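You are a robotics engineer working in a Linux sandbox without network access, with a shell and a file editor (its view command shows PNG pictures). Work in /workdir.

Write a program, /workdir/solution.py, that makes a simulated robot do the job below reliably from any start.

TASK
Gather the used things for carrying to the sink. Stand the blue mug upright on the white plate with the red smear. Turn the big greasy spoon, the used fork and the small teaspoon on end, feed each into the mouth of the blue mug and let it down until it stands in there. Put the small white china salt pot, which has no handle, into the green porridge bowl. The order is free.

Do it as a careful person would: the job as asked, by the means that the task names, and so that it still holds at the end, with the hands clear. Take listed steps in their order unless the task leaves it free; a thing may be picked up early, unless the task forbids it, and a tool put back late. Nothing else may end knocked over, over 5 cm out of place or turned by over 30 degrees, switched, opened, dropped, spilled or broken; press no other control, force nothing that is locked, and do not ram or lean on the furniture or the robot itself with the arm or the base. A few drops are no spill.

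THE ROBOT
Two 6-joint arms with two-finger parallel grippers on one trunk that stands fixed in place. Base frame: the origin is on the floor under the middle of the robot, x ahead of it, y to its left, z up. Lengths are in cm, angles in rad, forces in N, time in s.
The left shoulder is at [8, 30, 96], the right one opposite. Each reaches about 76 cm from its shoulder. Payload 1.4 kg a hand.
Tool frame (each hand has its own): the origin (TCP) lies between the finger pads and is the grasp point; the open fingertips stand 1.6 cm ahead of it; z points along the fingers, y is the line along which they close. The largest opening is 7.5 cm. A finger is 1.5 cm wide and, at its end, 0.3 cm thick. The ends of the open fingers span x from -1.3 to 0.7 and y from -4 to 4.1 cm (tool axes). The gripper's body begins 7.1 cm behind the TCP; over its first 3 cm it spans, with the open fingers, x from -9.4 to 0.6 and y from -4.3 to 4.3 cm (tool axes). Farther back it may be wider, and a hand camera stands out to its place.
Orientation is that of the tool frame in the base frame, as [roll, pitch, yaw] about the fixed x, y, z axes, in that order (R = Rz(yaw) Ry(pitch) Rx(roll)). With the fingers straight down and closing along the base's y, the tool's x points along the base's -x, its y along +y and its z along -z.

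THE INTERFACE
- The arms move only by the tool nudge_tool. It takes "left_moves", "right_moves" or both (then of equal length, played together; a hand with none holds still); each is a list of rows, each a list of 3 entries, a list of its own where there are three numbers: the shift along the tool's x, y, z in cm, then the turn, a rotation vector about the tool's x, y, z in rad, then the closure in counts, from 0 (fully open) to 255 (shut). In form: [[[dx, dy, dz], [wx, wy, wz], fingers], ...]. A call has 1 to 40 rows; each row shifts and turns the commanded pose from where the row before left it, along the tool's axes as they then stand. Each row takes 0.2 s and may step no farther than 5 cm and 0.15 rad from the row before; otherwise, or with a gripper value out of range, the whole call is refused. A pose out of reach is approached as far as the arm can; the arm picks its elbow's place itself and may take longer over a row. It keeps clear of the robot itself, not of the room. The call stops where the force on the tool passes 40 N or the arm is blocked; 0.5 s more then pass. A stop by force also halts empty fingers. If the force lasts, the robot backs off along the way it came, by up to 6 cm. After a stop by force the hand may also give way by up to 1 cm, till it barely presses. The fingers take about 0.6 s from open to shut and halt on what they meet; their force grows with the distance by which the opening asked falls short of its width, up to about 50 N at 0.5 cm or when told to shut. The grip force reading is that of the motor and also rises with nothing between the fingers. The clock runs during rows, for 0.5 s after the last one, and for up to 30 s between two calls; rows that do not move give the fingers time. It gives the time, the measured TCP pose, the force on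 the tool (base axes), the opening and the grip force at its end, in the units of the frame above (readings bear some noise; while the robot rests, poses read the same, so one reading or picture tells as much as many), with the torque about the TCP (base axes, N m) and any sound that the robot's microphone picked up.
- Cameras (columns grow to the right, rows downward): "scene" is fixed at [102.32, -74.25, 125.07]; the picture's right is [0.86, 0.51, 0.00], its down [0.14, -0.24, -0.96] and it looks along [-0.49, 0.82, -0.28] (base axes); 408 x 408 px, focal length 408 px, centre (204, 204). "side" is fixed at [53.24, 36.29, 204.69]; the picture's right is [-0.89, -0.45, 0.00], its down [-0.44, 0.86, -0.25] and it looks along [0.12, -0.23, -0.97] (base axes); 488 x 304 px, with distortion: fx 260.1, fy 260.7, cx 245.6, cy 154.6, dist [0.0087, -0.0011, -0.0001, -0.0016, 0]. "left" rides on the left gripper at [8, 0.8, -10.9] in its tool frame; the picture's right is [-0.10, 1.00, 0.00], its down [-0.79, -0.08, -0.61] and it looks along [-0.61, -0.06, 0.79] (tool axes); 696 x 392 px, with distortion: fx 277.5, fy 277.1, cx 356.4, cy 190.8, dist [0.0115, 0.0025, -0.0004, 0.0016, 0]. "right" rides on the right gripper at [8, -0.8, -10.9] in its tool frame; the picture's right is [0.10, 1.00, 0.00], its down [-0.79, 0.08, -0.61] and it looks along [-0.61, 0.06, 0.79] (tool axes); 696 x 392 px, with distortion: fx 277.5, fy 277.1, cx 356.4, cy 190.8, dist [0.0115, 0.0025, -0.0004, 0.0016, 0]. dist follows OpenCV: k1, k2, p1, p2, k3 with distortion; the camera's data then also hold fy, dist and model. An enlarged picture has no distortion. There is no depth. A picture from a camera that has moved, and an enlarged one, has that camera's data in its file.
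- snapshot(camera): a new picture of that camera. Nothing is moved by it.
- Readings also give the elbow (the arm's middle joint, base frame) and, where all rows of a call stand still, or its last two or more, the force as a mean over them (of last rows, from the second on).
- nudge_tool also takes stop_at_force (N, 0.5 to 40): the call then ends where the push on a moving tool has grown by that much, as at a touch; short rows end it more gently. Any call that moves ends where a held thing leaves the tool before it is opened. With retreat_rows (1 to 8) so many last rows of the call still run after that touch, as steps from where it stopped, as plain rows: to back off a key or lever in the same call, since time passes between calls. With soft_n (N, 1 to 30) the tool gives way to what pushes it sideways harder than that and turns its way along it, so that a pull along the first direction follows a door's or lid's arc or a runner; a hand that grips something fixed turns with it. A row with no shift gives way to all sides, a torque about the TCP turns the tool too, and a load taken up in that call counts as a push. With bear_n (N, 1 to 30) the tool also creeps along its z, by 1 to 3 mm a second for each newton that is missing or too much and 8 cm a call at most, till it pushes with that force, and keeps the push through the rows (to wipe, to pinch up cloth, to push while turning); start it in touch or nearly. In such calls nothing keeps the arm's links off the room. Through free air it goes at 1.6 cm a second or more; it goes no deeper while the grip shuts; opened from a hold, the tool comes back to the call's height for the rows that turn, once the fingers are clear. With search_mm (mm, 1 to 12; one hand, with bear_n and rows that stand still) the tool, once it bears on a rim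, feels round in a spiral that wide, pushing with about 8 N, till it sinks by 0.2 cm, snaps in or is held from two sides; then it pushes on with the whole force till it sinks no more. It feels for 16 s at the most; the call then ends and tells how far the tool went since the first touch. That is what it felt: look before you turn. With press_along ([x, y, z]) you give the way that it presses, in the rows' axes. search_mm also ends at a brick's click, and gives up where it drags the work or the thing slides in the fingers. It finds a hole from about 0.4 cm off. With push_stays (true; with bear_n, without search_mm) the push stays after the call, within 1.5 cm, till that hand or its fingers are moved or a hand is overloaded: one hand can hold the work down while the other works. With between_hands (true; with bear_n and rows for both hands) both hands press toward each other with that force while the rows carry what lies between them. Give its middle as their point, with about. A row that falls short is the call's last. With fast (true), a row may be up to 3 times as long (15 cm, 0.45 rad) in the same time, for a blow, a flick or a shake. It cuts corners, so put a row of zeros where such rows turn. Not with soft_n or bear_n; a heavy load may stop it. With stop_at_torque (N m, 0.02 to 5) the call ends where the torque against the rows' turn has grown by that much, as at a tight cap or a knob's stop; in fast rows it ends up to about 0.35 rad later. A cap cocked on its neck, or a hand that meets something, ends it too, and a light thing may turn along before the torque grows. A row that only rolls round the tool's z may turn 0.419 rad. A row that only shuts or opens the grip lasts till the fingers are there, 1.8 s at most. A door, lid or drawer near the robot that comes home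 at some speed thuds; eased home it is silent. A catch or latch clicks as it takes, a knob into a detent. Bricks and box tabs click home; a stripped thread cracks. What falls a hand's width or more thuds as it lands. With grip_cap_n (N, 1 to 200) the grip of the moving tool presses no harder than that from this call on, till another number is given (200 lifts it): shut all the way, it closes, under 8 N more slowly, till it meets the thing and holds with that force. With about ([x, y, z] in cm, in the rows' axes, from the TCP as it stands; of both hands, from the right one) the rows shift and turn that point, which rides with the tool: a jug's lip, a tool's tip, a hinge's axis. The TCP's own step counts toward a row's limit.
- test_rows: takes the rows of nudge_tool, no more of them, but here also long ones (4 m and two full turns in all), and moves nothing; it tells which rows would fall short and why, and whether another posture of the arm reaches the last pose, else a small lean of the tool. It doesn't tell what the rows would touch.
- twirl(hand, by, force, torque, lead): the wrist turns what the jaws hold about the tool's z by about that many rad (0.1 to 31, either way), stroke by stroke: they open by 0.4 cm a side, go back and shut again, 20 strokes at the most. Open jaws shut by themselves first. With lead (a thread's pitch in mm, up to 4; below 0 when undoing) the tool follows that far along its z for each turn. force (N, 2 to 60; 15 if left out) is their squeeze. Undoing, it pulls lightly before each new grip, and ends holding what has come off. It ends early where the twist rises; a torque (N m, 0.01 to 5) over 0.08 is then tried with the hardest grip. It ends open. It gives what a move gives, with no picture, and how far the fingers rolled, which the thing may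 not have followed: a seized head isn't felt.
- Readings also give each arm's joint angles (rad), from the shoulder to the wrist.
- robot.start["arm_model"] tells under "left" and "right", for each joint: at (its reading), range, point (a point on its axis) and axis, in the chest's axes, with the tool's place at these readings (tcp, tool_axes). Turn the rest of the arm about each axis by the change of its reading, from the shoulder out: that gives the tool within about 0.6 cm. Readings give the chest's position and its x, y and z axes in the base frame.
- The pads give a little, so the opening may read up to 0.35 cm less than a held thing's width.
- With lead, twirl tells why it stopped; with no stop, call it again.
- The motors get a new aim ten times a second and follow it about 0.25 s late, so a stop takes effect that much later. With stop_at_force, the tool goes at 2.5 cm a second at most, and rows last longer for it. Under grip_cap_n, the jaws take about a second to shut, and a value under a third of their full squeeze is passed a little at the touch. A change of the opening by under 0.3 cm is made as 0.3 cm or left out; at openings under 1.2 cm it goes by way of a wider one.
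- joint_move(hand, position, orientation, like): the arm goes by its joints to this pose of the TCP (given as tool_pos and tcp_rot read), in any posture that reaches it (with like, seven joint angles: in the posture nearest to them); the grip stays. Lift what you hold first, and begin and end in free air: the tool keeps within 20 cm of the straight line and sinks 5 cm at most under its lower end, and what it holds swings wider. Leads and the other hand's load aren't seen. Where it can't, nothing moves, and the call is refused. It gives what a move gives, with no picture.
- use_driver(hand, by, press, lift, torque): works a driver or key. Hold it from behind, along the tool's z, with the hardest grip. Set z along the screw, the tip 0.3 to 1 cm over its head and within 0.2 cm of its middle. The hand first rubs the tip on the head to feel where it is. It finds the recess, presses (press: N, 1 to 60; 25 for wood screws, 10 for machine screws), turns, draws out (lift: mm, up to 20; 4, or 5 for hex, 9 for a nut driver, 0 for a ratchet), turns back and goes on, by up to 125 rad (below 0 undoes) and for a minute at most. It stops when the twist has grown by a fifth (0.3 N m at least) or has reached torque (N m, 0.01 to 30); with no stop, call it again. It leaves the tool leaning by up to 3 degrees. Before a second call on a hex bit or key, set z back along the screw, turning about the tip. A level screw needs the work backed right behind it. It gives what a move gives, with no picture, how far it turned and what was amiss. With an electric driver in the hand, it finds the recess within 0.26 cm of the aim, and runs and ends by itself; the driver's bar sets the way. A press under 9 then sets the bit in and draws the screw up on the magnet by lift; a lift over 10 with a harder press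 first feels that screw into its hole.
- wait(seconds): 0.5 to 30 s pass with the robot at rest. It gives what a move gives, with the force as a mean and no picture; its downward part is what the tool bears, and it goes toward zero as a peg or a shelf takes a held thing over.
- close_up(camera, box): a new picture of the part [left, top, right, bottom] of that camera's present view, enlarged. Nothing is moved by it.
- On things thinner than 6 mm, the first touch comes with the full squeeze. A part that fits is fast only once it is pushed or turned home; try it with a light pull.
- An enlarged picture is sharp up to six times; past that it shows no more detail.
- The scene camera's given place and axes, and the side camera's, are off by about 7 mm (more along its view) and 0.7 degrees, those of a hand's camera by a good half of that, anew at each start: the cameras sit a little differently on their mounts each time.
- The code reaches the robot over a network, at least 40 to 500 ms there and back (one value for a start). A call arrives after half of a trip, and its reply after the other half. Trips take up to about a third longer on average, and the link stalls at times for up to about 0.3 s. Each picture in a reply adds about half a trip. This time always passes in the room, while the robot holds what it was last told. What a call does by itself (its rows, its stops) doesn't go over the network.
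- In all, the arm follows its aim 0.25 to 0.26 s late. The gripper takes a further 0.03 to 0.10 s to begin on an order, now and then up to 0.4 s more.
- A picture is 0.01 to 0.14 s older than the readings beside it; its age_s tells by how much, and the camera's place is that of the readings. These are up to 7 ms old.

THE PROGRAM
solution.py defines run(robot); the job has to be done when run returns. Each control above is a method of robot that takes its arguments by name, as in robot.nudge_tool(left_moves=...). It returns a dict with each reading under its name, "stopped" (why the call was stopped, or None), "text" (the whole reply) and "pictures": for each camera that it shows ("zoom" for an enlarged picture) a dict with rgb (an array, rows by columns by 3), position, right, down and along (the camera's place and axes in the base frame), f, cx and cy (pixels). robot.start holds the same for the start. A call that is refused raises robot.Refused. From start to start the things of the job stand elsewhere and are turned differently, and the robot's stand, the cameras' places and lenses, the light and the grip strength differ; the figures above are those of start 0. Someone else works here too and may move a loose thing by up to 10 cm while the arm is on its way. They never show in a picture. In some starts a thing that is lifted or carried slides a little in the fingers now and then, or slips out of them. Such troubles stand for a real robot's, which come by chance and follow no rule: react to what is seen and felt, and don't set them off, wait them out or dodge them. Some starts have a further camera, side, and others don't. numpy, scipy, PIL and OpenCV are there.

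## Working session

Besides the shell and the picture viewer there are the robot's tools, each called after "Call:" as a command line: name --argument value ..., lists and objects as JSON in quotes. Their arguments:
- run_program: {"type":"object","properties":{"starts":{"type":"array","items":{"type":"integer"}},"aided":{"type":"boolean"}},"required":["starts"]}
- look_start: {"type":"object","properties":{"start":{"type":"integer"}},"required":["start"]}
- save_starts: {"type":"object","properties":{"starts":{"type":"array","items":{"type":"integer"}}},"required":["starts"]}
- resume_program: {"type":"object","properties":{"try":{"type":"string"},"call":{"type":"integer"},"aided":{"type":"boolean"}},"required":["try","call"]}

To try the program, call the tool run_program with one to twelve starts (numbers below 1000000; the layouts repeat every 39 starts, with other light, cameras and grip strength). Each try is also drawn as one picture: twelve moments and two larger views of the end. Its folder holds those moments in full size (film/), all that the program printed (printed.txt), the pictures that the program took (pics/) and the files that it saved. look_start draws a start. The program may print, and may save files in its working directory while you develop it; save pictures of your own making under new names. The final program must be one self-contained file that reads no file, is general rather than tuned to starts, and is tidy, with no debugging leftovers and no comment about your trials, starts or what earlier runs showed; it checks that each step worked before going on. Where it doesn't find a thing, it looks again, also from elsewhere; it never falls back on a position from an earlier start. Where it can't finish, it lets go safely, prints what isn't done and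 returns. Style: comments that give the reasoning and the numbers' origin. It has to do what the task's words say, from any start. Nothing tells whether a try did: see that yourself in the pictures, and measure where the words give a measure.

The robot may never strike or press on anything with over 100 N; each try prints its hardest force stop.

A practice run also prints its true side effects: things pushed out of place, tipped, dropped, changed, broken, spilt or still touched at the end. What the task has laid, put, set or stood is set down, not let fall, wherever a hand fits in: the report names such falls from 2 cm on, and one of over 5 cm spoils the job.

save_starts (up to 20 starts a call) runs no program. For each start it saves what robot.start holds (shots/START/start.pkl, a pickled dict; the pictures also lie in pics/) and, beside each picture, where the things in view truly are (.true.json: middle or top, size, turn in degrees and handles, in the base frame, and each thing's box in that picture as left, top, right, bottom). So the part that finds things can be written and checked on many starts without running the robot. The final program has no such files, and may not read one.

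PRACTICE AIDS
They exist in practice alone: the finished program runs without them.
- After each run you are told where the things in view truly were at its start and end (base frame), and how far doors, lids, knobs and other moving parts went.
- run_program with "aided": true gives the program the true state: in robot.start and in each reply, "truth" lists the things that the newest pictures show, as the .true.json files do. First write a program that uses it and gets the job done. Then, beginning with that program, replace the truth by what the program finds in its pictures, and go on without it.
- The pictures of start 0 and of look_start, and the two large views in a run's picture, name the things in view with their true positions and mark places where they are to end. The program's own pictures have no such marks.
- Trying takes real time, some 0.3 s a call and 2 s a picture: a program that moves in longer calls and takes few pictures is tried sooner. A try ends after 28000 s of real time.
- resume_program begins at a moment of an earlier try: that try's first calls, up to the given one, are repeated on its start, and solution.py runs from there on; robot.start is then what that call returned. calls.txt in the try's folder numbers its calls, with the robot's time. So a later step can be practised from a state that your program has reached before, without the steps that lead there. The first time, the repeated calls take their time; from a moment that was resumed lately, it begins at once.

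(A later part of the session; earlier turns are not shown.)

View /workdir/dev/m.png

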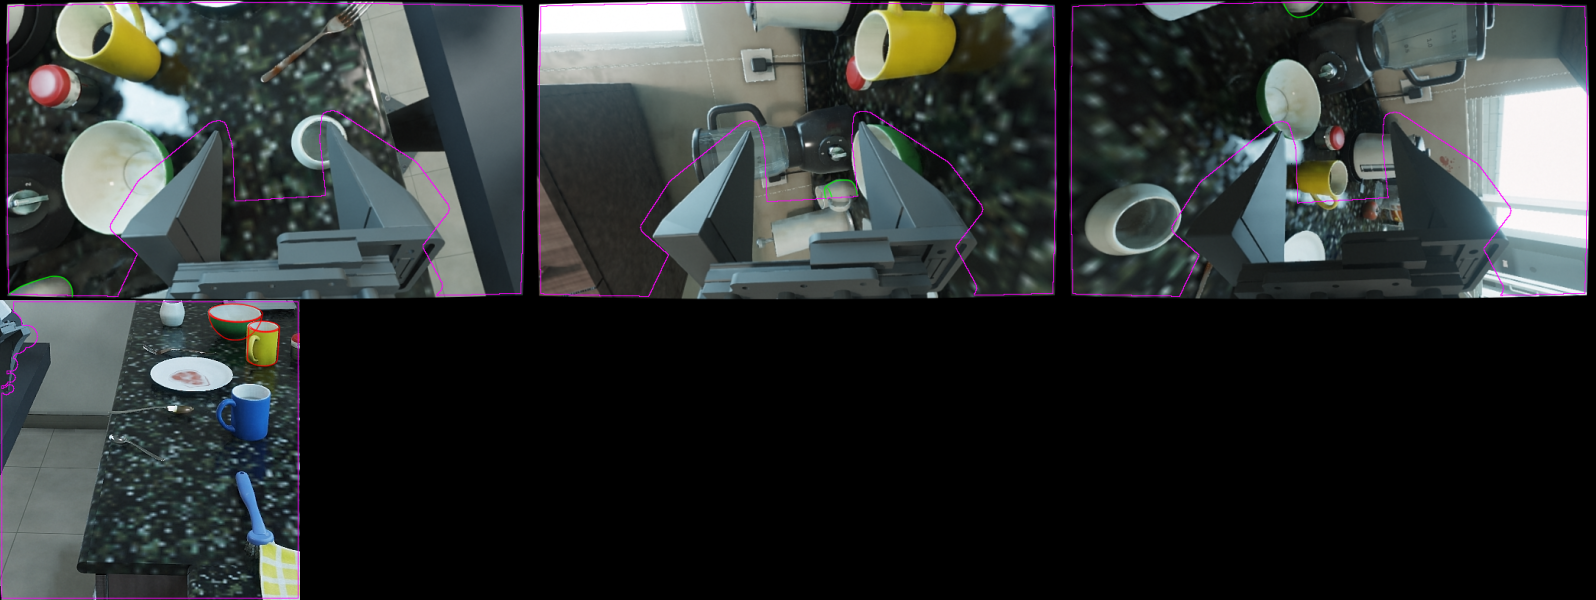

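```bash
cd /workdir; ls; wc -l parts/*.py; cat parts/60_world.py
```

```text
bak
dev
parts
pics
runs
shots
solution.py
start0
   157 parts/10_geometry.py
   269 parts/20_arm.py
   352 parts/30_view.py
   336 parts/40_things.py
    91 parts/50_plan.py
   412 parts/60_world.py
   171 parts/70_holds.py
   194 parts/80_job.py
   261 parts/90_run.py
  2243 total


# --------------------------------------------------------------------------------------------
# The workplace: getting about in it, and looking around
# --------------------------------------------------------------------------------------------

# About how far the hand moves for a radian of each joint.
JOINT_LEVER = np.array([45.0, 45, 35, 24, 18, 12])
# Folded up over its base and turned outward, an arm is out of the way and out of the pictures.
PARKED = np.array([-0.6, -0.55, 1.75, 1.3, np.pi / 2, 0])
TALLEST = COUNTER + 9.5  # The mugs are the tallest things near the worktop's front.
SURE, CLEAR = 0.24, 0.37  # A thing that is there scores 0.3 to 0.7 on its outline, a chance fit 0.1 to 0.2.
HOMES = {POT: BOWL, MUG: PLATE, FORK: MUG, SPOON: MUG, TEASPOON: MUG}


class Workplace:
    def __init__(self, robot):
        self.link = Link(robot)
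        self.arms = [Arm(self.link, name) for name in ("left", "right")]
        self.cameras = [FixedCamera(name, picture) for name, picture in robot.start["pictures"].items()
                        if name in ("scene", "side")]
        self.poses = {}  # Where each thing was last seen, unless it is in a hand or in the mug.
        self.missing = set(VESSELS + CUTLERY)  # Things that have to be searched for.
        self.in_mug = {}  # The poses of cutlery that stands in the mug, relative to it.
        self.tried = []  # The spots in the mug at which a piece's head has been let down in vain.
        self.rested = set()  # Things that have been put down on their way, to be taken anew.
        self.fruitless = dict.fromkeys(VESSELS + CUTLERY, 0)  # How often each was searched for in vain.
        self.extent = []  # Points around the places where things of the job were found.
        self.stone = self.worktop = None  # Spots of bare worktop, and the polygon around them.
        self.clutter = np.zeros((0, 3))  # Points of low things that are no part of the job.
        places = vec(*grid(np.arange(0.0, 95), np.arange(-105.0, 105)), COUNTER)
        self.places = places[self.reach(places) < 82]

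    def partner(self, arm):
        return self.arms[arm is self.arms[0]]

    def reach(self, points):
        return np.minimum(*[norm((points - arm.base)[..., :2]) for arm in self.arms])

    def off_stone(self, points):
        """How far points lie outside the part of the worktop that has been seen."""
        return (points[..., :2] @ self.worktop[:, :2].T + self.worktop[:, 2]).max(-1)

    def ground(self, points):
        """The height of what lies under some points: the worktop, or the plate."""
        apart = norm((points - self.poses.get(PLATE, Pose()).p)[..., :2])
        on_plate = np.interp(apart, [6.5, PLATE.lip], [PLATE.floor, PLATE.height])
        return COUNTER + on_plate * (apart < PLATE.lip + 0.3)

    # ---- moving

    def room(self, arm, without=None, floor=COUNTER, near=50, partner_at=None, berth=4):
        """The room for an arm: `near` around the arms' bases, and as far as the things of the job."""
        partner = self.partner(arm)
        bounds = [each.base + circle(near, 0, 16) for each in self.arms] + self.extent
        # The trunk: a mast between the shoulders, and the bench that they stand on.
        balls = [vec(-4, 0, np.arange(90, 150, 5), 6), vec(*grid([-2, 8], np.arange(-35, 36, 7)), 84, 8),
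                 vec(*arm.base[:2], [92, 97], 6), vec(*self.clutter.T, 1.5)]
        # Balls miss the corners of the housings, so the other arm gets a wide berth.
        balls += [partner.balls(q, partner.gap) + [0, 0, 0, berth] for q in partner_at or [partner.joints]]
        if partner.load:
            balls.append(carry_balls(partner.pose * partner.grasp, partner.load.balls))
        if MUG in self.poses:
            for thing, pose in self.in_mug.items():
                handle = carry_balls(pose, thing.balls)
                balls.append(carry_balls(self.poses[MUG], handle[handle[:, 2] > MUG.height]))
        things = {thing: pose for thing, pose in self.poses.items() if thing is not without}
        return Room(np.vstack(bounds)[:, :2], things, np.vstack(balls), floor)

    @staticmethod
    def hand_room(arm, room, q, gap, tips=0):
        """Clearance of an arm at some joint angles, from the room and from itself."""
        balls = arm.balls(q, gap)
        hand, upper_arm = balls[..., :-LINK_COUNT, None, :], balls[..., None, -3:, :]
        apart = norm((hand - upper_arm)[..., :3]) - (hand + upper_arm)[..., 3]
        return np.minimum(room.clearance(balls[..., :-3, :], tips), apart.min((-1, -2)))

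    def sheaf_room(self, balls):
        """Clearance from the funnel over the mug in which handles may lean, as they roll about in it.

        They rise up to 17.5 cm over the mug's foot, at up to 35 degrees. A knock on one topples the mug.
        """
        if not self.in_mug or MUG not in self.poses:
            return np.full(balls.shape[:-2], 100.0)
        centres = self.poses[MUG].inv()(balls[..., :3])
        out, up = norm(centres[..., :2]), centres[..., 2]
        beside = np.minimum(0.82 * (out - MUG.radius) - 0.57 * (up - MUG.height), 20)
        return (np.maximum(np.maximum(beside, out - 9), up - 17.5) - balls[..., 3]).min(-1)

    def room_at(self, arm, room, q):
        """Clearances of an arm: from the room, from the handles in the mug, and that of its load."""
        load = room.clearance(carry_balls(arm.fk(q) * arm.grasp, arm.load.balls)) if arm.load else 100
        return vec(self.hand_room(arm, room, q, arm.gap), self.sheaf_room(arm.balls(q, arm.gap)), load)

    def travel(self, arm, goal, room=None):
        """Goes to some joint angles, around whatever is in the way."""
        room = room or self.room(arm)

        def room_at(states):
            q = states / JOINT_LEVER
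            limit = np.minimum(q - JOINT_LOW, JOINT_HIGH - q).min(-1)
            return np.c_[self.room_at(arm, room, q), 4 + 100 * limit]

        path = find_path(arm.joints * JOINT_LEVER, goal * JOINT_LEVER, np.full(6, 14.0), room_at)
        arm.follow(path[1:] / JOINT_LEVER)

    def carry(self, arm, goal):
        """Takes the load to a pose. China that is upright goes by a way on which it stays so."""
        room, start = self.room(arm), arm.pose * arm.grasp
        if arm.load in CUTLERY or start.toppled:
            return self.travel(arm, arm.ik(goal * arm.grasp.inv())[0])

        def solve(states):  # The load's place, and its turn at a lever of 15 cm.
            turned = Pose(states[:, :3], Rotation.from_rotvec(states[:, 3:] / 15).as_matrix() @ start.R)
            return arm.ik(turned * arm.grasp.inv())

        def room_at(states):
            q, margin = solve(states)
            return np.c_[self.room_at(arm, room, q), 3 + 100 * margin]

        path = find_path(np.r_[start.p, 0, 0, 0], np.r_[goal.p, 15 * (goal * start.inv()).turn()],
                         np.array([10, 10, 5, 0, 0, 4]), room_at, 3.0)  # A load sags as the arm stretches.
        arm.follow(solve(subdivide(path, 0.5))[0], 2.5)

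    def rising(self, arm, q):
        """The way on which the shoulder raises the hand till it is above all things. It never lacks reach."""
        way = q - np.linspace(0, 0.5, 26)[:, None] * [0, 1, 0, 0, 0, 0]
        hand = arm.balls(way, arm.gap)[:, :-LINK_COUNT]
        clear = ((hand[..., 2] - hand[..., 3]).min(1) > TALLEST + 1) & (self.sheaf_room(hand) > 2)
        return way[:1 + np.append(clear, True).argmax()]

    def rise(self, arm):
        way = self.rising(arm, arm.joints)
        if len(way) > 1:
            arm.follow(way, 2.0)

    def withdraw(self, arm):
        self.rise(arm)
        self.park(arm)

    def park(self, arm):
        if np.abs(arm.joints - PARKED).max() > 0.05:
            self.travel(arm, PARKED, self.room(arm, floor=TALLEST, near=54))

    # ---- looking

    def take(self, source, box=None):
        """A new view, enlarged if a box is given, with the robot masked out of it."""
        if box is None:
            picture = self.link.call("snapshot", camera=source.name)["pictures"][source.name]
        else:
            picture = self.link.call("close_up", camera=source.name, box=box)["pictures"]["zoom"]
        view = View(source, picture)
        view.vessels = {thing: pose for thing, pose in self.poses.items()
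                        if thing in VESSELS and thing not in self.missing}
        view.vessels.update({arm.load: arm.pose * arm.grasp for arm in self.arms if arm.load in VESSELS})
        for arm in self.arms:
            if arm is not source:
                view.hide_balls(arm.balls(arm.joints, arm.gap))
                continue
            for side in (1, -1):
                finger = np.array([[0.6, 0, 1.9], [-1.3, 0, 1.9], [0.6, 0.5, 1.9], [1.3, 2.5, -4.0],
                                   [1.3, 2.5, -6.2], [-6, 0, -4], [-9, 0, -6], [-9, 2, -6]])
                view.hide_hull(arm.pose((finger + [0, arm.gap / 2, 0]) * [1, side, 1]), 8)
            view.hide_hull(arm.pose(vec(*grid([0.9, -9], [-4.8, 4.8], [-5.3, -8.5]))), 8)
        return view

    def zoom(self, source, points):
        """An enlarged view of some points, at 20 pixels to the cm or less; None if none show."""
        view = source.preview()
        uv, size = view.project(points), np.array(view.rgb.shape[1::-1])
        inside = ((uv > 0) & (uv < size)).all(1)
        if inside.mean() < 0.15:
            return None
        low, high = uv[inside].min(0) - 3, uv[inside].max(0) + 3
        share = max(((high - low) / size).max(), view.scale(points[inside].mean(0)) / 20, 1 / 6)
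        if share > 0.8:
            return self.take(source)
        middle = np.clip((low + high) / 2, share * size / 2, size - share * size / 2)
        box = np.r_[middle - share * size / 2, middle + share * size / 2]
        return self.take(source, box.round().astype(int).tolist())

    def glance(self, points, worker=None):
        """Views of some points and 3 cm around them, from all cameras as they stand."""
        around = np.vstack([points + way for way in circle(3.0, 0, 4)])
        views = [view for source in self.cameras + self.arms if (view := self.zoom(source, around))]
        for view in views:
            if view.source is worker:  # It is fixed to the jaws, whatever errors the arm has.
                view.doubt = 0.15
        return views

    def tiles(self, camera, area):
        """Up to six enlarged views that cover an area of the worktop at 9 pixels to the cm."""
        view, views = camera.preview(), []
        size = np.array(view.rgb.shape[1::-1])
        area = area[view.sees(area)]
        uv, left = view.project(area), np.ones(len(area), bool)
        halves = size / 2 / np.clip(9 / view.scale(area), 1, 6)[:, None]
        middles = np.clip(uv, halves, size - halves)
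        covers = (np.abs(uv - middles[:, None]) < 0.96 * halves[:, None]).all(-1)
        while len(views) < 6 and left.sum() > 0.04 * len(area):
            k = (covers & left).sum(1).argmax()
            left &= ~covers[k]
            box = np.r_[middles[k] - halves[k], middles[k] + halves[k]]
            views.append(self.take(camera, box.round().astype(int).tolist()))
        return views

    def viewpoints(self, arm, room, points, steepest, farthest):
        """Random postures that are clear, and how well the hand's camera sees each point from each."""

        def covers(eyes, points):
            local = eyes.inv()(points)
            across, down = np.moveaxis(local[..., :2] / np.maximum(local[..., 2:], 1e-3), -1, 0)
            # The picture is free above the fingertips, and lower down to the sides of the hand.
            free = (np.abs(across) < 1.1) & (down > -0.62) & (down < np.maximum(np.abs(across) - 0.5, -0.2))
            steep = (eyes.p[:, 2:] - points[:, 2]) / norm(local)
            return free * (norm(local) < farthest) * np.clip((steep - steepest) / 0.15 + 0.5, 0, 1)

        q = RANDOM.uniform([-1.3, -0.7, 0.5, -0.2, 0.7, -2.0], [1.3, 1.1, 2.4, 1.48, 2.45, 2.0], (60000, 6))
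        tools = arm.fk(q)
        above = (tools.p[:, 2] > room.floor + 3) & (tools.p[:, 2] < 130)
        q, eyes = q[above], tools[above] * arm.mount
        promise = covers(eyes, RANDOM.choice(points, 24)).mean(1) * RANDOM.uniform(0.3, 1, len(q))
        q = np.vstack([arm.joints, q[np.argsort(-promise)[:1500]]])
        q = q[self.room_at(arm, room, q).min(1) > 3]
        return q, covers(arm.fk(q) * arm.mount, points)

    def sweep(self, arm, area, unseen, least, most):
        """Views of an area from one hand, each the one that shows most that is still unseen."""
        room = self.room(arm, floor=TALLEST + 1.5, near=54)
        q, covers = self.viewpoints(arm, room, area, 0.65, 45)
        chosen, views = [], []
        while len(chosen) < min(most, len(q)):
            gains = covers @ (unseen + 0.05)
            # Unlike postures are what tells one joint's error from another's.
            for k in chosen:
                gains *= np.minimum(norm((q - q[k])[:, 3:]), 1.0)
            new = (covers[gains.argmax()] * unseen).mean()
            if gains.max() == 0 or (len(chosen) >= least and new < 0.025):
                break
            chosen.append(gains.argmax())
            unseen *= 1 - 0.8 * covers[chosen[-1]]
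        while chosen:
            k = min(chosen, key=lambda k: norm((q[k] - arm.joints) * JOINT_LEVER))
            chosen.remove(k)
            self.travel(arm, q[k], room)
            views.append(self.take(arm))
        self.park(arm)
        return views

    def watch(self, worker, postures, points):
        """Aims the idle hand's camera at some points, keeping clear of where the worker will go."""
        arm = self.partner(worker)
        postures = [(1 - share) * worker.joints + share * postures[0] for share in (0, 0.3, 0.6)] + postures
        room = self.room(arm, floor=TALLEST + 3, partner_at=postures)
        q, covers = self.viewpoints(arm, room, points, 0.15, 70)
        if len(q) == 0:
            return self.travel(arm, PARKED)
        eyes = (arm.fk(q) * arm.mount).p
        # Lines of sight to a few of the points, all but their ends, have to be free.
        aims = points[np.linspace(0, len(points) - 1, 5).astype(int)]
        lines = eyes[:, None, None] + np.linspace(0.3, 0.88, 10)[:, None] * (aims - eyes[:, None])[:, :, None]
        room = self.room(arm, near=90, partner_at=postures[-1:], berth=0)
        free = (room.clearance(np.pad(lines, [(0, 0)] * 3 + [(0, 1)])) > 0.5).mean(1)
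        # A view at right angles to the scene camera's tells what that one cannot.
        ways = np.vstack([self.cameras[0].preview().pose.p, eyes]) - points.mean(0)
        ways /= norm(ways)[:, None]
        stretch = norm((arm.fk(q).p - arm.base)[:, :2])
        merit = (covers.mean(1) * free * (1.3 - 0.5 * (ways[1:] @ ways[0]) ** 2 + 0.3 * ways[1:, 2])
                 - np.maximum(stretch - 25, 0) / 80 - norm((q - arm.joints) * JOINT_LEVER) / 400)
        self.travel(arm, q[merit.argmax()])

    def fit_mount(self, arm, views):
        """Finds where the camera sits from the fingers, which stay put while the room blurs away."""
        mean = View(arm, self.link.robot.start["pictures"][arm.name])
        mean.pose = arm.given_mount
        mean.fields = {0: np.mean([edge_field(view.rgb) for view in views], 0)}
        fits = [fit_outline(Fingers(), Pose(), [mean], [1.0, 1.0, 2.0, 0, 0, 0], Pose(R=mean.pose.R), 0.02)
                for _ in range(4)]
        arm.mount = max(fits, key=lambda fit: fit[1])[0].inv() * arm.given_mount

    def survey(self):
        """Lifts the hands, looks the worktop over, calibrates and finds the things."""
        for arm in self.arms:
            # The hands may begin beside the worktop and below it: first straight up.
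            # They lean back on the way, as the wrist cannot point straight down up there.
            tool = arm.pose
            if tool.p[2] < TALLEST + 3:
                arm.glide(Pose(vec(*tool.p[:2], TALLEST + 4), tool.R @ rot(1, -0.3)), speed=3.5)
            self.park(arm)
        for camera in self.cameras:
            camera.overview = self.take(camera)
        # The plate lies amid the other things. Without it, all in reach is searched.
        plate, score = find_vessel(PLATE, [camera.overview for camera in self.cameras], self.places)
        area = self.places[(self.places[:, :2] % 3 == 0).all(1)]
        area = area[(self.reach(area) > 22) & (self.reach(area) < 76)]
        if score > 0.05:
            area = area[norm(area - plate.p) < 50]
            area = area[(area - plate.p)[:, :2] @ plate.p[:2] > -25 * norm(plate.p[:2])]
        groups = [self.tiles(camera, area) for camera in self.cameras]
        unseen = (self.reach(area) < 62) * 1.0
        for arm in self.arms:
            views = self.sweep(arm, area, unseen, 6, 10)
            if views:
                self.fit_mount(arm, views)
            groups += [[view] for view in views]
        self.stone = calibrate([group for group in groups if group])
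        self.worktop = ConvexHull(self.stone[:, :2]).equations
        views = sum(groups, [])
        self.clutter = find_clutter(views, self.places + 1.8 * UP)
        self.search(VESSELS + CUTLERY, views, plate.p, 200, fallen=False)

    def search(self, things, views, centre, radius, fallen):
        """Finds missing things in some views, within a radius of a point."""

        def zones(points):
            """On the matched stone, and beyond it, where floor and cupboards would crowd out the rest."""
            near, off = norm((points - centre)[..., :2]) < radius, self.off_stone(points)
            return near & (off < 7), near & (off >= 7) & (off < 25)

        def note(thing, pose, score):
            if score > (SURE if thing in VESSELS else CLEAR):
                self.poses[thing] = pose
                self.missing.discard(thing)
                self.extent.append(pose.p + circle(20 if thing is PLATE else thing.size + 3, 0, 8))
                if thing in VESSELS:
                    self.clutter = self.clutter[norm(self.clutter - pose.p) > thing.size + 1]
                    for view in views:
                        view.vessels[thing] = pose

        for thing in [thing for thing in things if thing in VESSELS]:
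            places = self.places.copy()
            for other, pose in self.known().items():
                apart = norm((places - pose.p)[:, :2])
                if other is HOMES.get(thing) or (fallen and other is PLATE and thing in HOMES):
                    places[apart < other.radius, 2] = pose.p[2] + other.floor
                elif other in VESSELS and HOMES.get(other) is not thing:
                    places = places[apart > other.radius + 2]
            fits = [find_vessel(thing, views, places[zone], fallen) for zone in zones(places) if zone.any()]
            if fits:
                note(thing, *max(fits, key=lambda fit: fit[1]))
        pieces, reached = [thing for thing in things if thing in CUTLERY], self.reach(MAP) < 76
        cells = [zone & reached for zone in zones(MAP) if (zone & reached).any()]
        if pieces and cells:
            found = find_cutlery(pieces, views, cells, self.known(), self.ground if fallen else None)
            for thing, fit in found.items():
                note(thing, *fit)

    def known(self):
        return {thing: pose for thing, pose in self.poses.items() if thing not in self.missing}

    def seek(self, thing):
        """Looks for a missing thing from new places: as far as it may have been moved, then all over."""
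        free = [arm for arm in self.arms if not arm.load]
        for arm in free:
            self.withdraw(arm)
        for radius, most in ((12, 2), (24, 4), (200, 8))[0 if thing in self.poses else 2:]:
            centre = self.poses.get(thing, Pose()).p
            area = self.places[(self.places[:, :2] % 3 == 0).all(1)]
            area = area[(self.off_stone(area) < 7) & (norm((area - centre)[:, :2]) < radius + thing.size)]
            views, unseen = sum([self.tiles(camera, area) for camera in self.cameras], []), np.ones(len(area))
            for arm in free if len(area) else ():
                views += self.sweep(arm, area, unseen, 1, most)
            self.search([thing], views, centre, radius, fallen=True)
            if radius > 12 and thing in self.missing and thing in CUTLERY and MUG in self.known():
                mug = self.poses[MUG]
                if norm((centre - mug.p)[:2]) < 8:  # It left the hand over the mug, and lies nowhere around.
                    views = [view for view in views if view.sees(mug(MUG.hull)).mean() > 0.8]
                    self.find_in_mug(thing, bearing(mug.p), views)
            if thing not in self.missing:
                return
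        self.fruitless[thing] += 1
        raise Setback(f"the {thing.name} cannot be found")

    def find_in_mug(self, thing, way, views, before=()):
        """Notes a missing piece as being in the mug if a handle shows there that did not before.

        `way` is the bearing toward which it should lean.
        """
        mug, handle = self.poses[MUG], thing.edges[thing.edges[:, 0, 0] < thing.size - MUG.height]

        def loss(u):
            poses = mug * thing.stood(u, way - mug.yaw)
            now, then = (sum((view.support(handle, poses, 0.15) * view.sees(poses(handle[:, 0]))).mean(-1)
                             for view in group) for group in (views, before))
            return np.zeros(len(u)) + (then - now) / max(len(views), 1)

        cost, u = optimise(loss, 5)
        if -cost > (SURE + CLEAR) / 2:
            self.in_mug[thing] = thing.stood(u[None], way - mug.yaw)[0]
            self.missing.discard(thing)
            del self.poses[thing]

    def confirm(self, thing, views):
        """Checks that a thing is still about where it was. Gives its pose as the working hand has it.

        Its height is left a little free, as the hand may be higher or lower than it is thought.
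        """
        old = self.poses[thing]
        if thing in VESSELS:
            spread = [1.5, 1.5, 0.4, 0, 0, 0.2 * old.toppled]
            pose, score = track(thing, old, views, spread, thing.level_frame(old))
            pose = turn_to_handle(thing, pose, views)
        else:
            askew = old.tilt > 0.02
            pose, score = track(thing, old, views, [1, 1, 0.4, 0.15 * askew, 0.05 * askew, 0.08])
        if score < SURE:
            self.missing.add(thing)
            raise Setback(f"the {thing.name} is not where it was")
        self.poses[thing] = Pose(vec(*pose.p[:2], old.p[2]), pose.R)
        self.missing.discard(thing)
        return pose
```

```bash
cd /workdir; cat parts/90_run.py
```

```text
# --------------------------------------------------------------------------------------------
# The job
# --------------------------------------------------------------------------------------------

TRIES = 9  # For each thing. Putting it down to take it anew counts as one.
SEARCHES = 3  # A thing that so many searches all over the worktop have missed is given up.


class Job(Planner):
    def is_home(self, thing):
        if thing in CUTLERY:
            return thing in self.in_mug
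        known, home = self.known(), HOMES[thing]
        if thing not in known or home not in known or (thing is MUG and known[MUG].toppled):
            return False
        # Up to 3.3 cm from the middle, the mug is on the plate's flat and the pot in the bowl.
        return norm((thing.level_frame(known[thing]).p - known[home].p)[:2]) < 3.3

    def take_hold(self, arm, thing, hold, tool):
        """Closes in on a thing and shuts the jaws on it.

        It may have been moved meanwhile, so there is a look from a safe height, and a last one
        from 4 cm off.
        """
        planned = self.poses[thing]
        way_out = hold.way_out(tool, planned)
        before = arm.ik(tool.shifted(way_out))[0]
        arm.open_to(hold.opening)
        rising = self.rising(arm, before)
        self.watch(arm, [rising[-1], before], planned(thing.hull))
        if len(rising) > 2:
            self.travel(arm, rising[-1])
            self.confirm(thing, self.glance(planned(thing.hull)))
        self.travel(arm, before)
        arm.settle(tool.shifted(way_out), 0.5)
        seen = self.confirm(thing, self.glance(planned(thing.hull), arm))
        if thing in VESSELS and not planned.toppled:
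            tool = tool.shifted(seen.p - planned.p)
        else:
            moved = (seen if thing in VESSELS else self.poses[thing]) * planned.inv()
            tool = Pose((moved * tool).p, rot(2, moved.turn()[2]) @ tool.R)
        arm.settle(tool.shifted(way_out), 0.25)
        arm.hold, arm.grasp = hold, tool.inv() * seen
        self.missing.add(thing)  # From here on a mishap may shift it.
        if thing in VESSELS:
            for share in (0.7, 0.35):  # A stretched arm first strays by up to 2 cm, and needs room for that.
                arm.move(tool.shifted(share * way_out), 0.3)
            arm.move(tool)
            arm.open_to(0)
        else:
            arm.move(tool.shifted(1.2 * UP))
            arm.touch_down(2, 1.8, then=[1.8, 1.8, 1.8, 0, 0, 0, 0])
        if not arm.grips():
            raise Setback(f"the {thing.name} is not between the jaws")
        arm.load, arm.grasp, arm.taken_from = thing, arm.pose.inv() * seen, self.poses.pop(thing)
        self.missing.discard(thing)

    def pick_up(self, arm, thing, tool):
        self.take_hold(arm, thing, HOLDS[thing], tool)
        tool = arm.pose
        slide = self.plan_slide(arm, thing, tool * arm.grasp) if thing in CUTLERY else np.zeros(3)
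        if slide.any():
            arm.move(tool.shifted(slide + 0.3 * UP), 0.3)
        arm.move(tool.shifted(slide + arm.hold.lift * UP), 0.4)  # The load makes the arm sag by over 1 cm.
        self.measure_load(arm, self.glance((arm.pose * arm.grasp)(thing.hull), arm))

    def draw_mug(self, arm, hold, tool, end):
        self.take_hold(arm, MUG, hold, tool)
        raised = arm.pose.shifted(hold.lift * UP)  # Just enough to take its weight off the worktop.
        arm.move(raised, 0.4)
        arm.glide(Pose(raised.p + end.p - tool.p, (end * tool.inv() * raised).R), 0.7)
        if hold.lift:
            arm.touch_down(3, hold.lift + 0.5)
        self.release(arm, COUNTER)

    def measure_load(self, arm, views):
        """Finds how the load sits in the jaws; it may have slid or turned in them."""
        thing, tool, fits = arm.load, arm.pose, []
        if not arm.grips():
            raise Setback(f"the {thing.name} is no longer between the jaws")
        frame, guesses = arm.hold.seats(thing, arm.grasp, arm.gap)
        for guess in guesses:
            for widen in (1, 2.5):
                for view in views:
                    view.locate()
                spread = widen * np.array(arm.hold.slack)
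                pose, score = track(thing, tool * guess, views, spread, tool * frame)
                fits.append((score - 0.02 * (widen - 1), pose, [view.pose for view in views]))
                if score > CLEAR + 0.05:
                    break
        score, pose, places = max(fits, key=lambda fit: fit[0])
        for view, place in zip(views, places):
            view.pose = place
        if score > SURE:
            arm.grasp = tool.inv() * pose
        elif thing in CUTLERY:  # China cannot have moved far while the jaws' gap is right.
            raise Setback(f"the {thing.name} cannot be made out in the hand")

    def lower(self, arm, goal, feel, short):
        """Lowers the load, the last `feel` cm by touch. It may come to bear up to `short` too high."""
        thing, above = arm.load, arm.pose
        arm.move(goal.shifted(feel * UP) * arm.grasp.inv(), 0.25)
        for force in (3, 4) if thing is MUG else (1, 2):  # The mug weighs about 3 N.
            arm.touch_down(force, feel)
            feel = (arm.pose * arm.grasp).p[2] - goal.p[2]
            if feel < 0.5:
                break
        if feel > short:  # It bears on something else, unless it has slid down in the jaws.
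            self.measure_load(arm, self.glance(goal(thing.hull), arm))
            if (arm.pose * arm.grasp).p[2] - goal.p[2] > short:
                arm.glide(above)
                raise Setback(f"the {thing.name} does not go down far enough")

    def release(self, arm, height):
        """Lets go of the load, and notes it as standing there at a height."""
        thing, pose, arm.load = arm.load, arm.pose * arm.grasp, None
        self.poses[thing] = standing(pose.p, height, pose.yaw)
        self.missing.add(thing)
        arm.let_go()

    def lay_aside(self, arm):
        thing, goal = arm.load, self.plan_rest(arm)
        above = goal.shifted(4 * UP)
        self.watch(arm, [arm.ik(above * arm.grasp.inv())[0]], goal(thing.hull))
        self.carry(arm, above)
        self.lower(arm, goal, 2.5, 2.5)
        self.release(arm, COUNTER)
        self.rested.add(thing)
        if goal.toppled:
            self.poses[thing] = goal
        self.confirm(thing, self.glance(goal(thing.hull), arm))

    def put_in(self, arm):
        """Takes the load over its home, measures both there, and lets it down."""
        thing, home = arm.load, HOMES[arm.load]
        cost, plan, goal, above = self.plan_homing(arm)
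        for look in range(4):
            if cost > BEARABLE:
                return self.lay_aside(arm)
            if look and norm(above(thing.hull) - (arm.pose * arm.grasp)(thing.hull)).max() < 1.5:
                break
            scene = np.vstack([self.poses[home](home.hull), above(thing.hull)])
            if look == 0:
                self.watch(arm, [arm.ik(pose * arm.grasp.inv())[0] for pose in (goal, above)], scene)
            self.carry(arm, above)
            arm.settle(above * arm.grasp.inv(), 0.4)
            views = self.glance(scene, arm)
            self.measure_load(arm, views)
            self.confirm(home, views)
            cost, plan, goal, above = self.plan_homing(arm, plan)
        else:
            raise Setback(f"the {thing.name} does not stay put in the hand")
        arm.settle(above * arm.grasp.inv(), 0.25)
        if thing in VESSELS:
            self.lower(arm, goal, 2.0, 1.5)
        else:
            # A head may lodge on those that are in already. Then other spots are tried, with more grace.
            self.tried.append(goal(thing.tip)[0])
            self.lower(arm, goal, 7.0, min(1.0 + 0.5 * len(self.tried), 3.5))
            self.tried.clear()
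        self.release(arm, self.poses[home].p[2] + home.floor)
        self.rise(arm)
        after = self.glance(np.vstack([self.poses[home](home.hull), goal(thing.hull)]), arm)
        self.confirm(thing if thing in VESSELS else MUG, after)
        if thing in CUTLERY:
            still = ([view for view in group if view.source is not arm] for group in (after, views))
            self.find_in_mug(thing, goal.yaw + np.pi, *still)

    def bring(self, thing, misses):
        """One try at bringing a thing home, or at least nearer to that."""
        arm = next((arm for arm in self.arms if arm.load), None)
        if arm and misses >= 2:
            return self.lay_aside(arm)
        for each in (HOMES[thing], thing):
            if each in self.missing:
                self.seek(each)
        if self.is_home(thing):
            return
        if arm and thing in CUTLERY and not self.is_home(MUG):
            return self.lay_aside(arm)
        if arm is None:
            grasp = self.plan_grasp(thing)
            if grasp is None:
                if thing is MUG and (draw := self.plan_draw()):
                    return self.draw_mug(*draw)
                self.missing.add(thing)  # It may have been seen wrongly.
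                self.fruitless[thing] += 1
                raise Setback(f"no hand gets at the {thing.name}")
            arm, tool = grasp
            self.pick_up(arm, thing, tool)
        self.put_in(arm)

    def recover(self):
        """After a setback: notes a load that has slipped out, and takes empty hands out of the way."""
        for arm in self.arms:
            if arm.load:
                arm.open_to(0)
                if not arm.grips() or arm.hold is not HOLDS[arm.load]:
                    self.release(arm, COUNTER)
            elif arm.hold:
                arm.let_go()
        for arm in self.arms:
            if not arm.load:
                self.withdraw(arm)

    def finish(self):
        """Empties the hands and takes them clear, then looks whether the china is still in place."""
        for arm in self.arms:
            if arm.load and not self.attempt(self.lay_aside, arm) and arm.load:
                self.attempt(arm.touch_down, 2, 10)  # The last resort: down onto whatever is below.
                self.attempt(self.release, arm, COUNTER)
            self.attempt(self.withdraw, arm)
        for thing in (POT, MUG):
            if self.is_home(thing):
                self.attempt(self.check_home, thing)

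    def check_home(self, thing):
        points = np.vstack([self.poses[each](each.hull) for each in (thing, HOMES[thing])])
        self.confirm(thing, self.glance(points))

    def attempt(self, step, *arguments):
        try:
            step(*arguments)
            return True
        except Setback as setback:
            print(f"Setback: {setback}.")
        try:
            self.recover()
        except Setback as setback:
            print(f"Setback: {setback}.")
        return False

    def work(self):
        tries, misses = dict.fromkeys(HOMES, TRIES), 0

        def to_do():
            # The mug is carried best while it is empty, so the cutlery waits for it.
            return [thing for thing, home in HOMES.items() if tries[thing] > 0 and not self.is_home(thing)
                    and max(self.fruitless[thing], self.fruitless[home]) < SEARCHES
                    and (home is not MUG or self.is_home(MUG))]

        while to_do():
            thing = next((arm.load for arm in self.arms if arm.load), to_do()[0])
            tries[thing] -= 1
            misses = 0 if self.attempt(self.bring, thing, misses) else misses + 1
            if not any(arm.load for arm in self.arms):
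                misses = 0
            if not to_do() or tries[thing] <= 0:
                self.finish()


def run(robot):
    job = Job(robot)
    if job.attempt(job.survey) or job.attempt(job.survey):
        job.work()
    for thing, home in HOMES.items():
        if not job.is_home(thing):
            where = "onto" if home is PLATE else "into"
            print(f"Not done: the {thing.name} has not been put {where} the {home.name}.")
```

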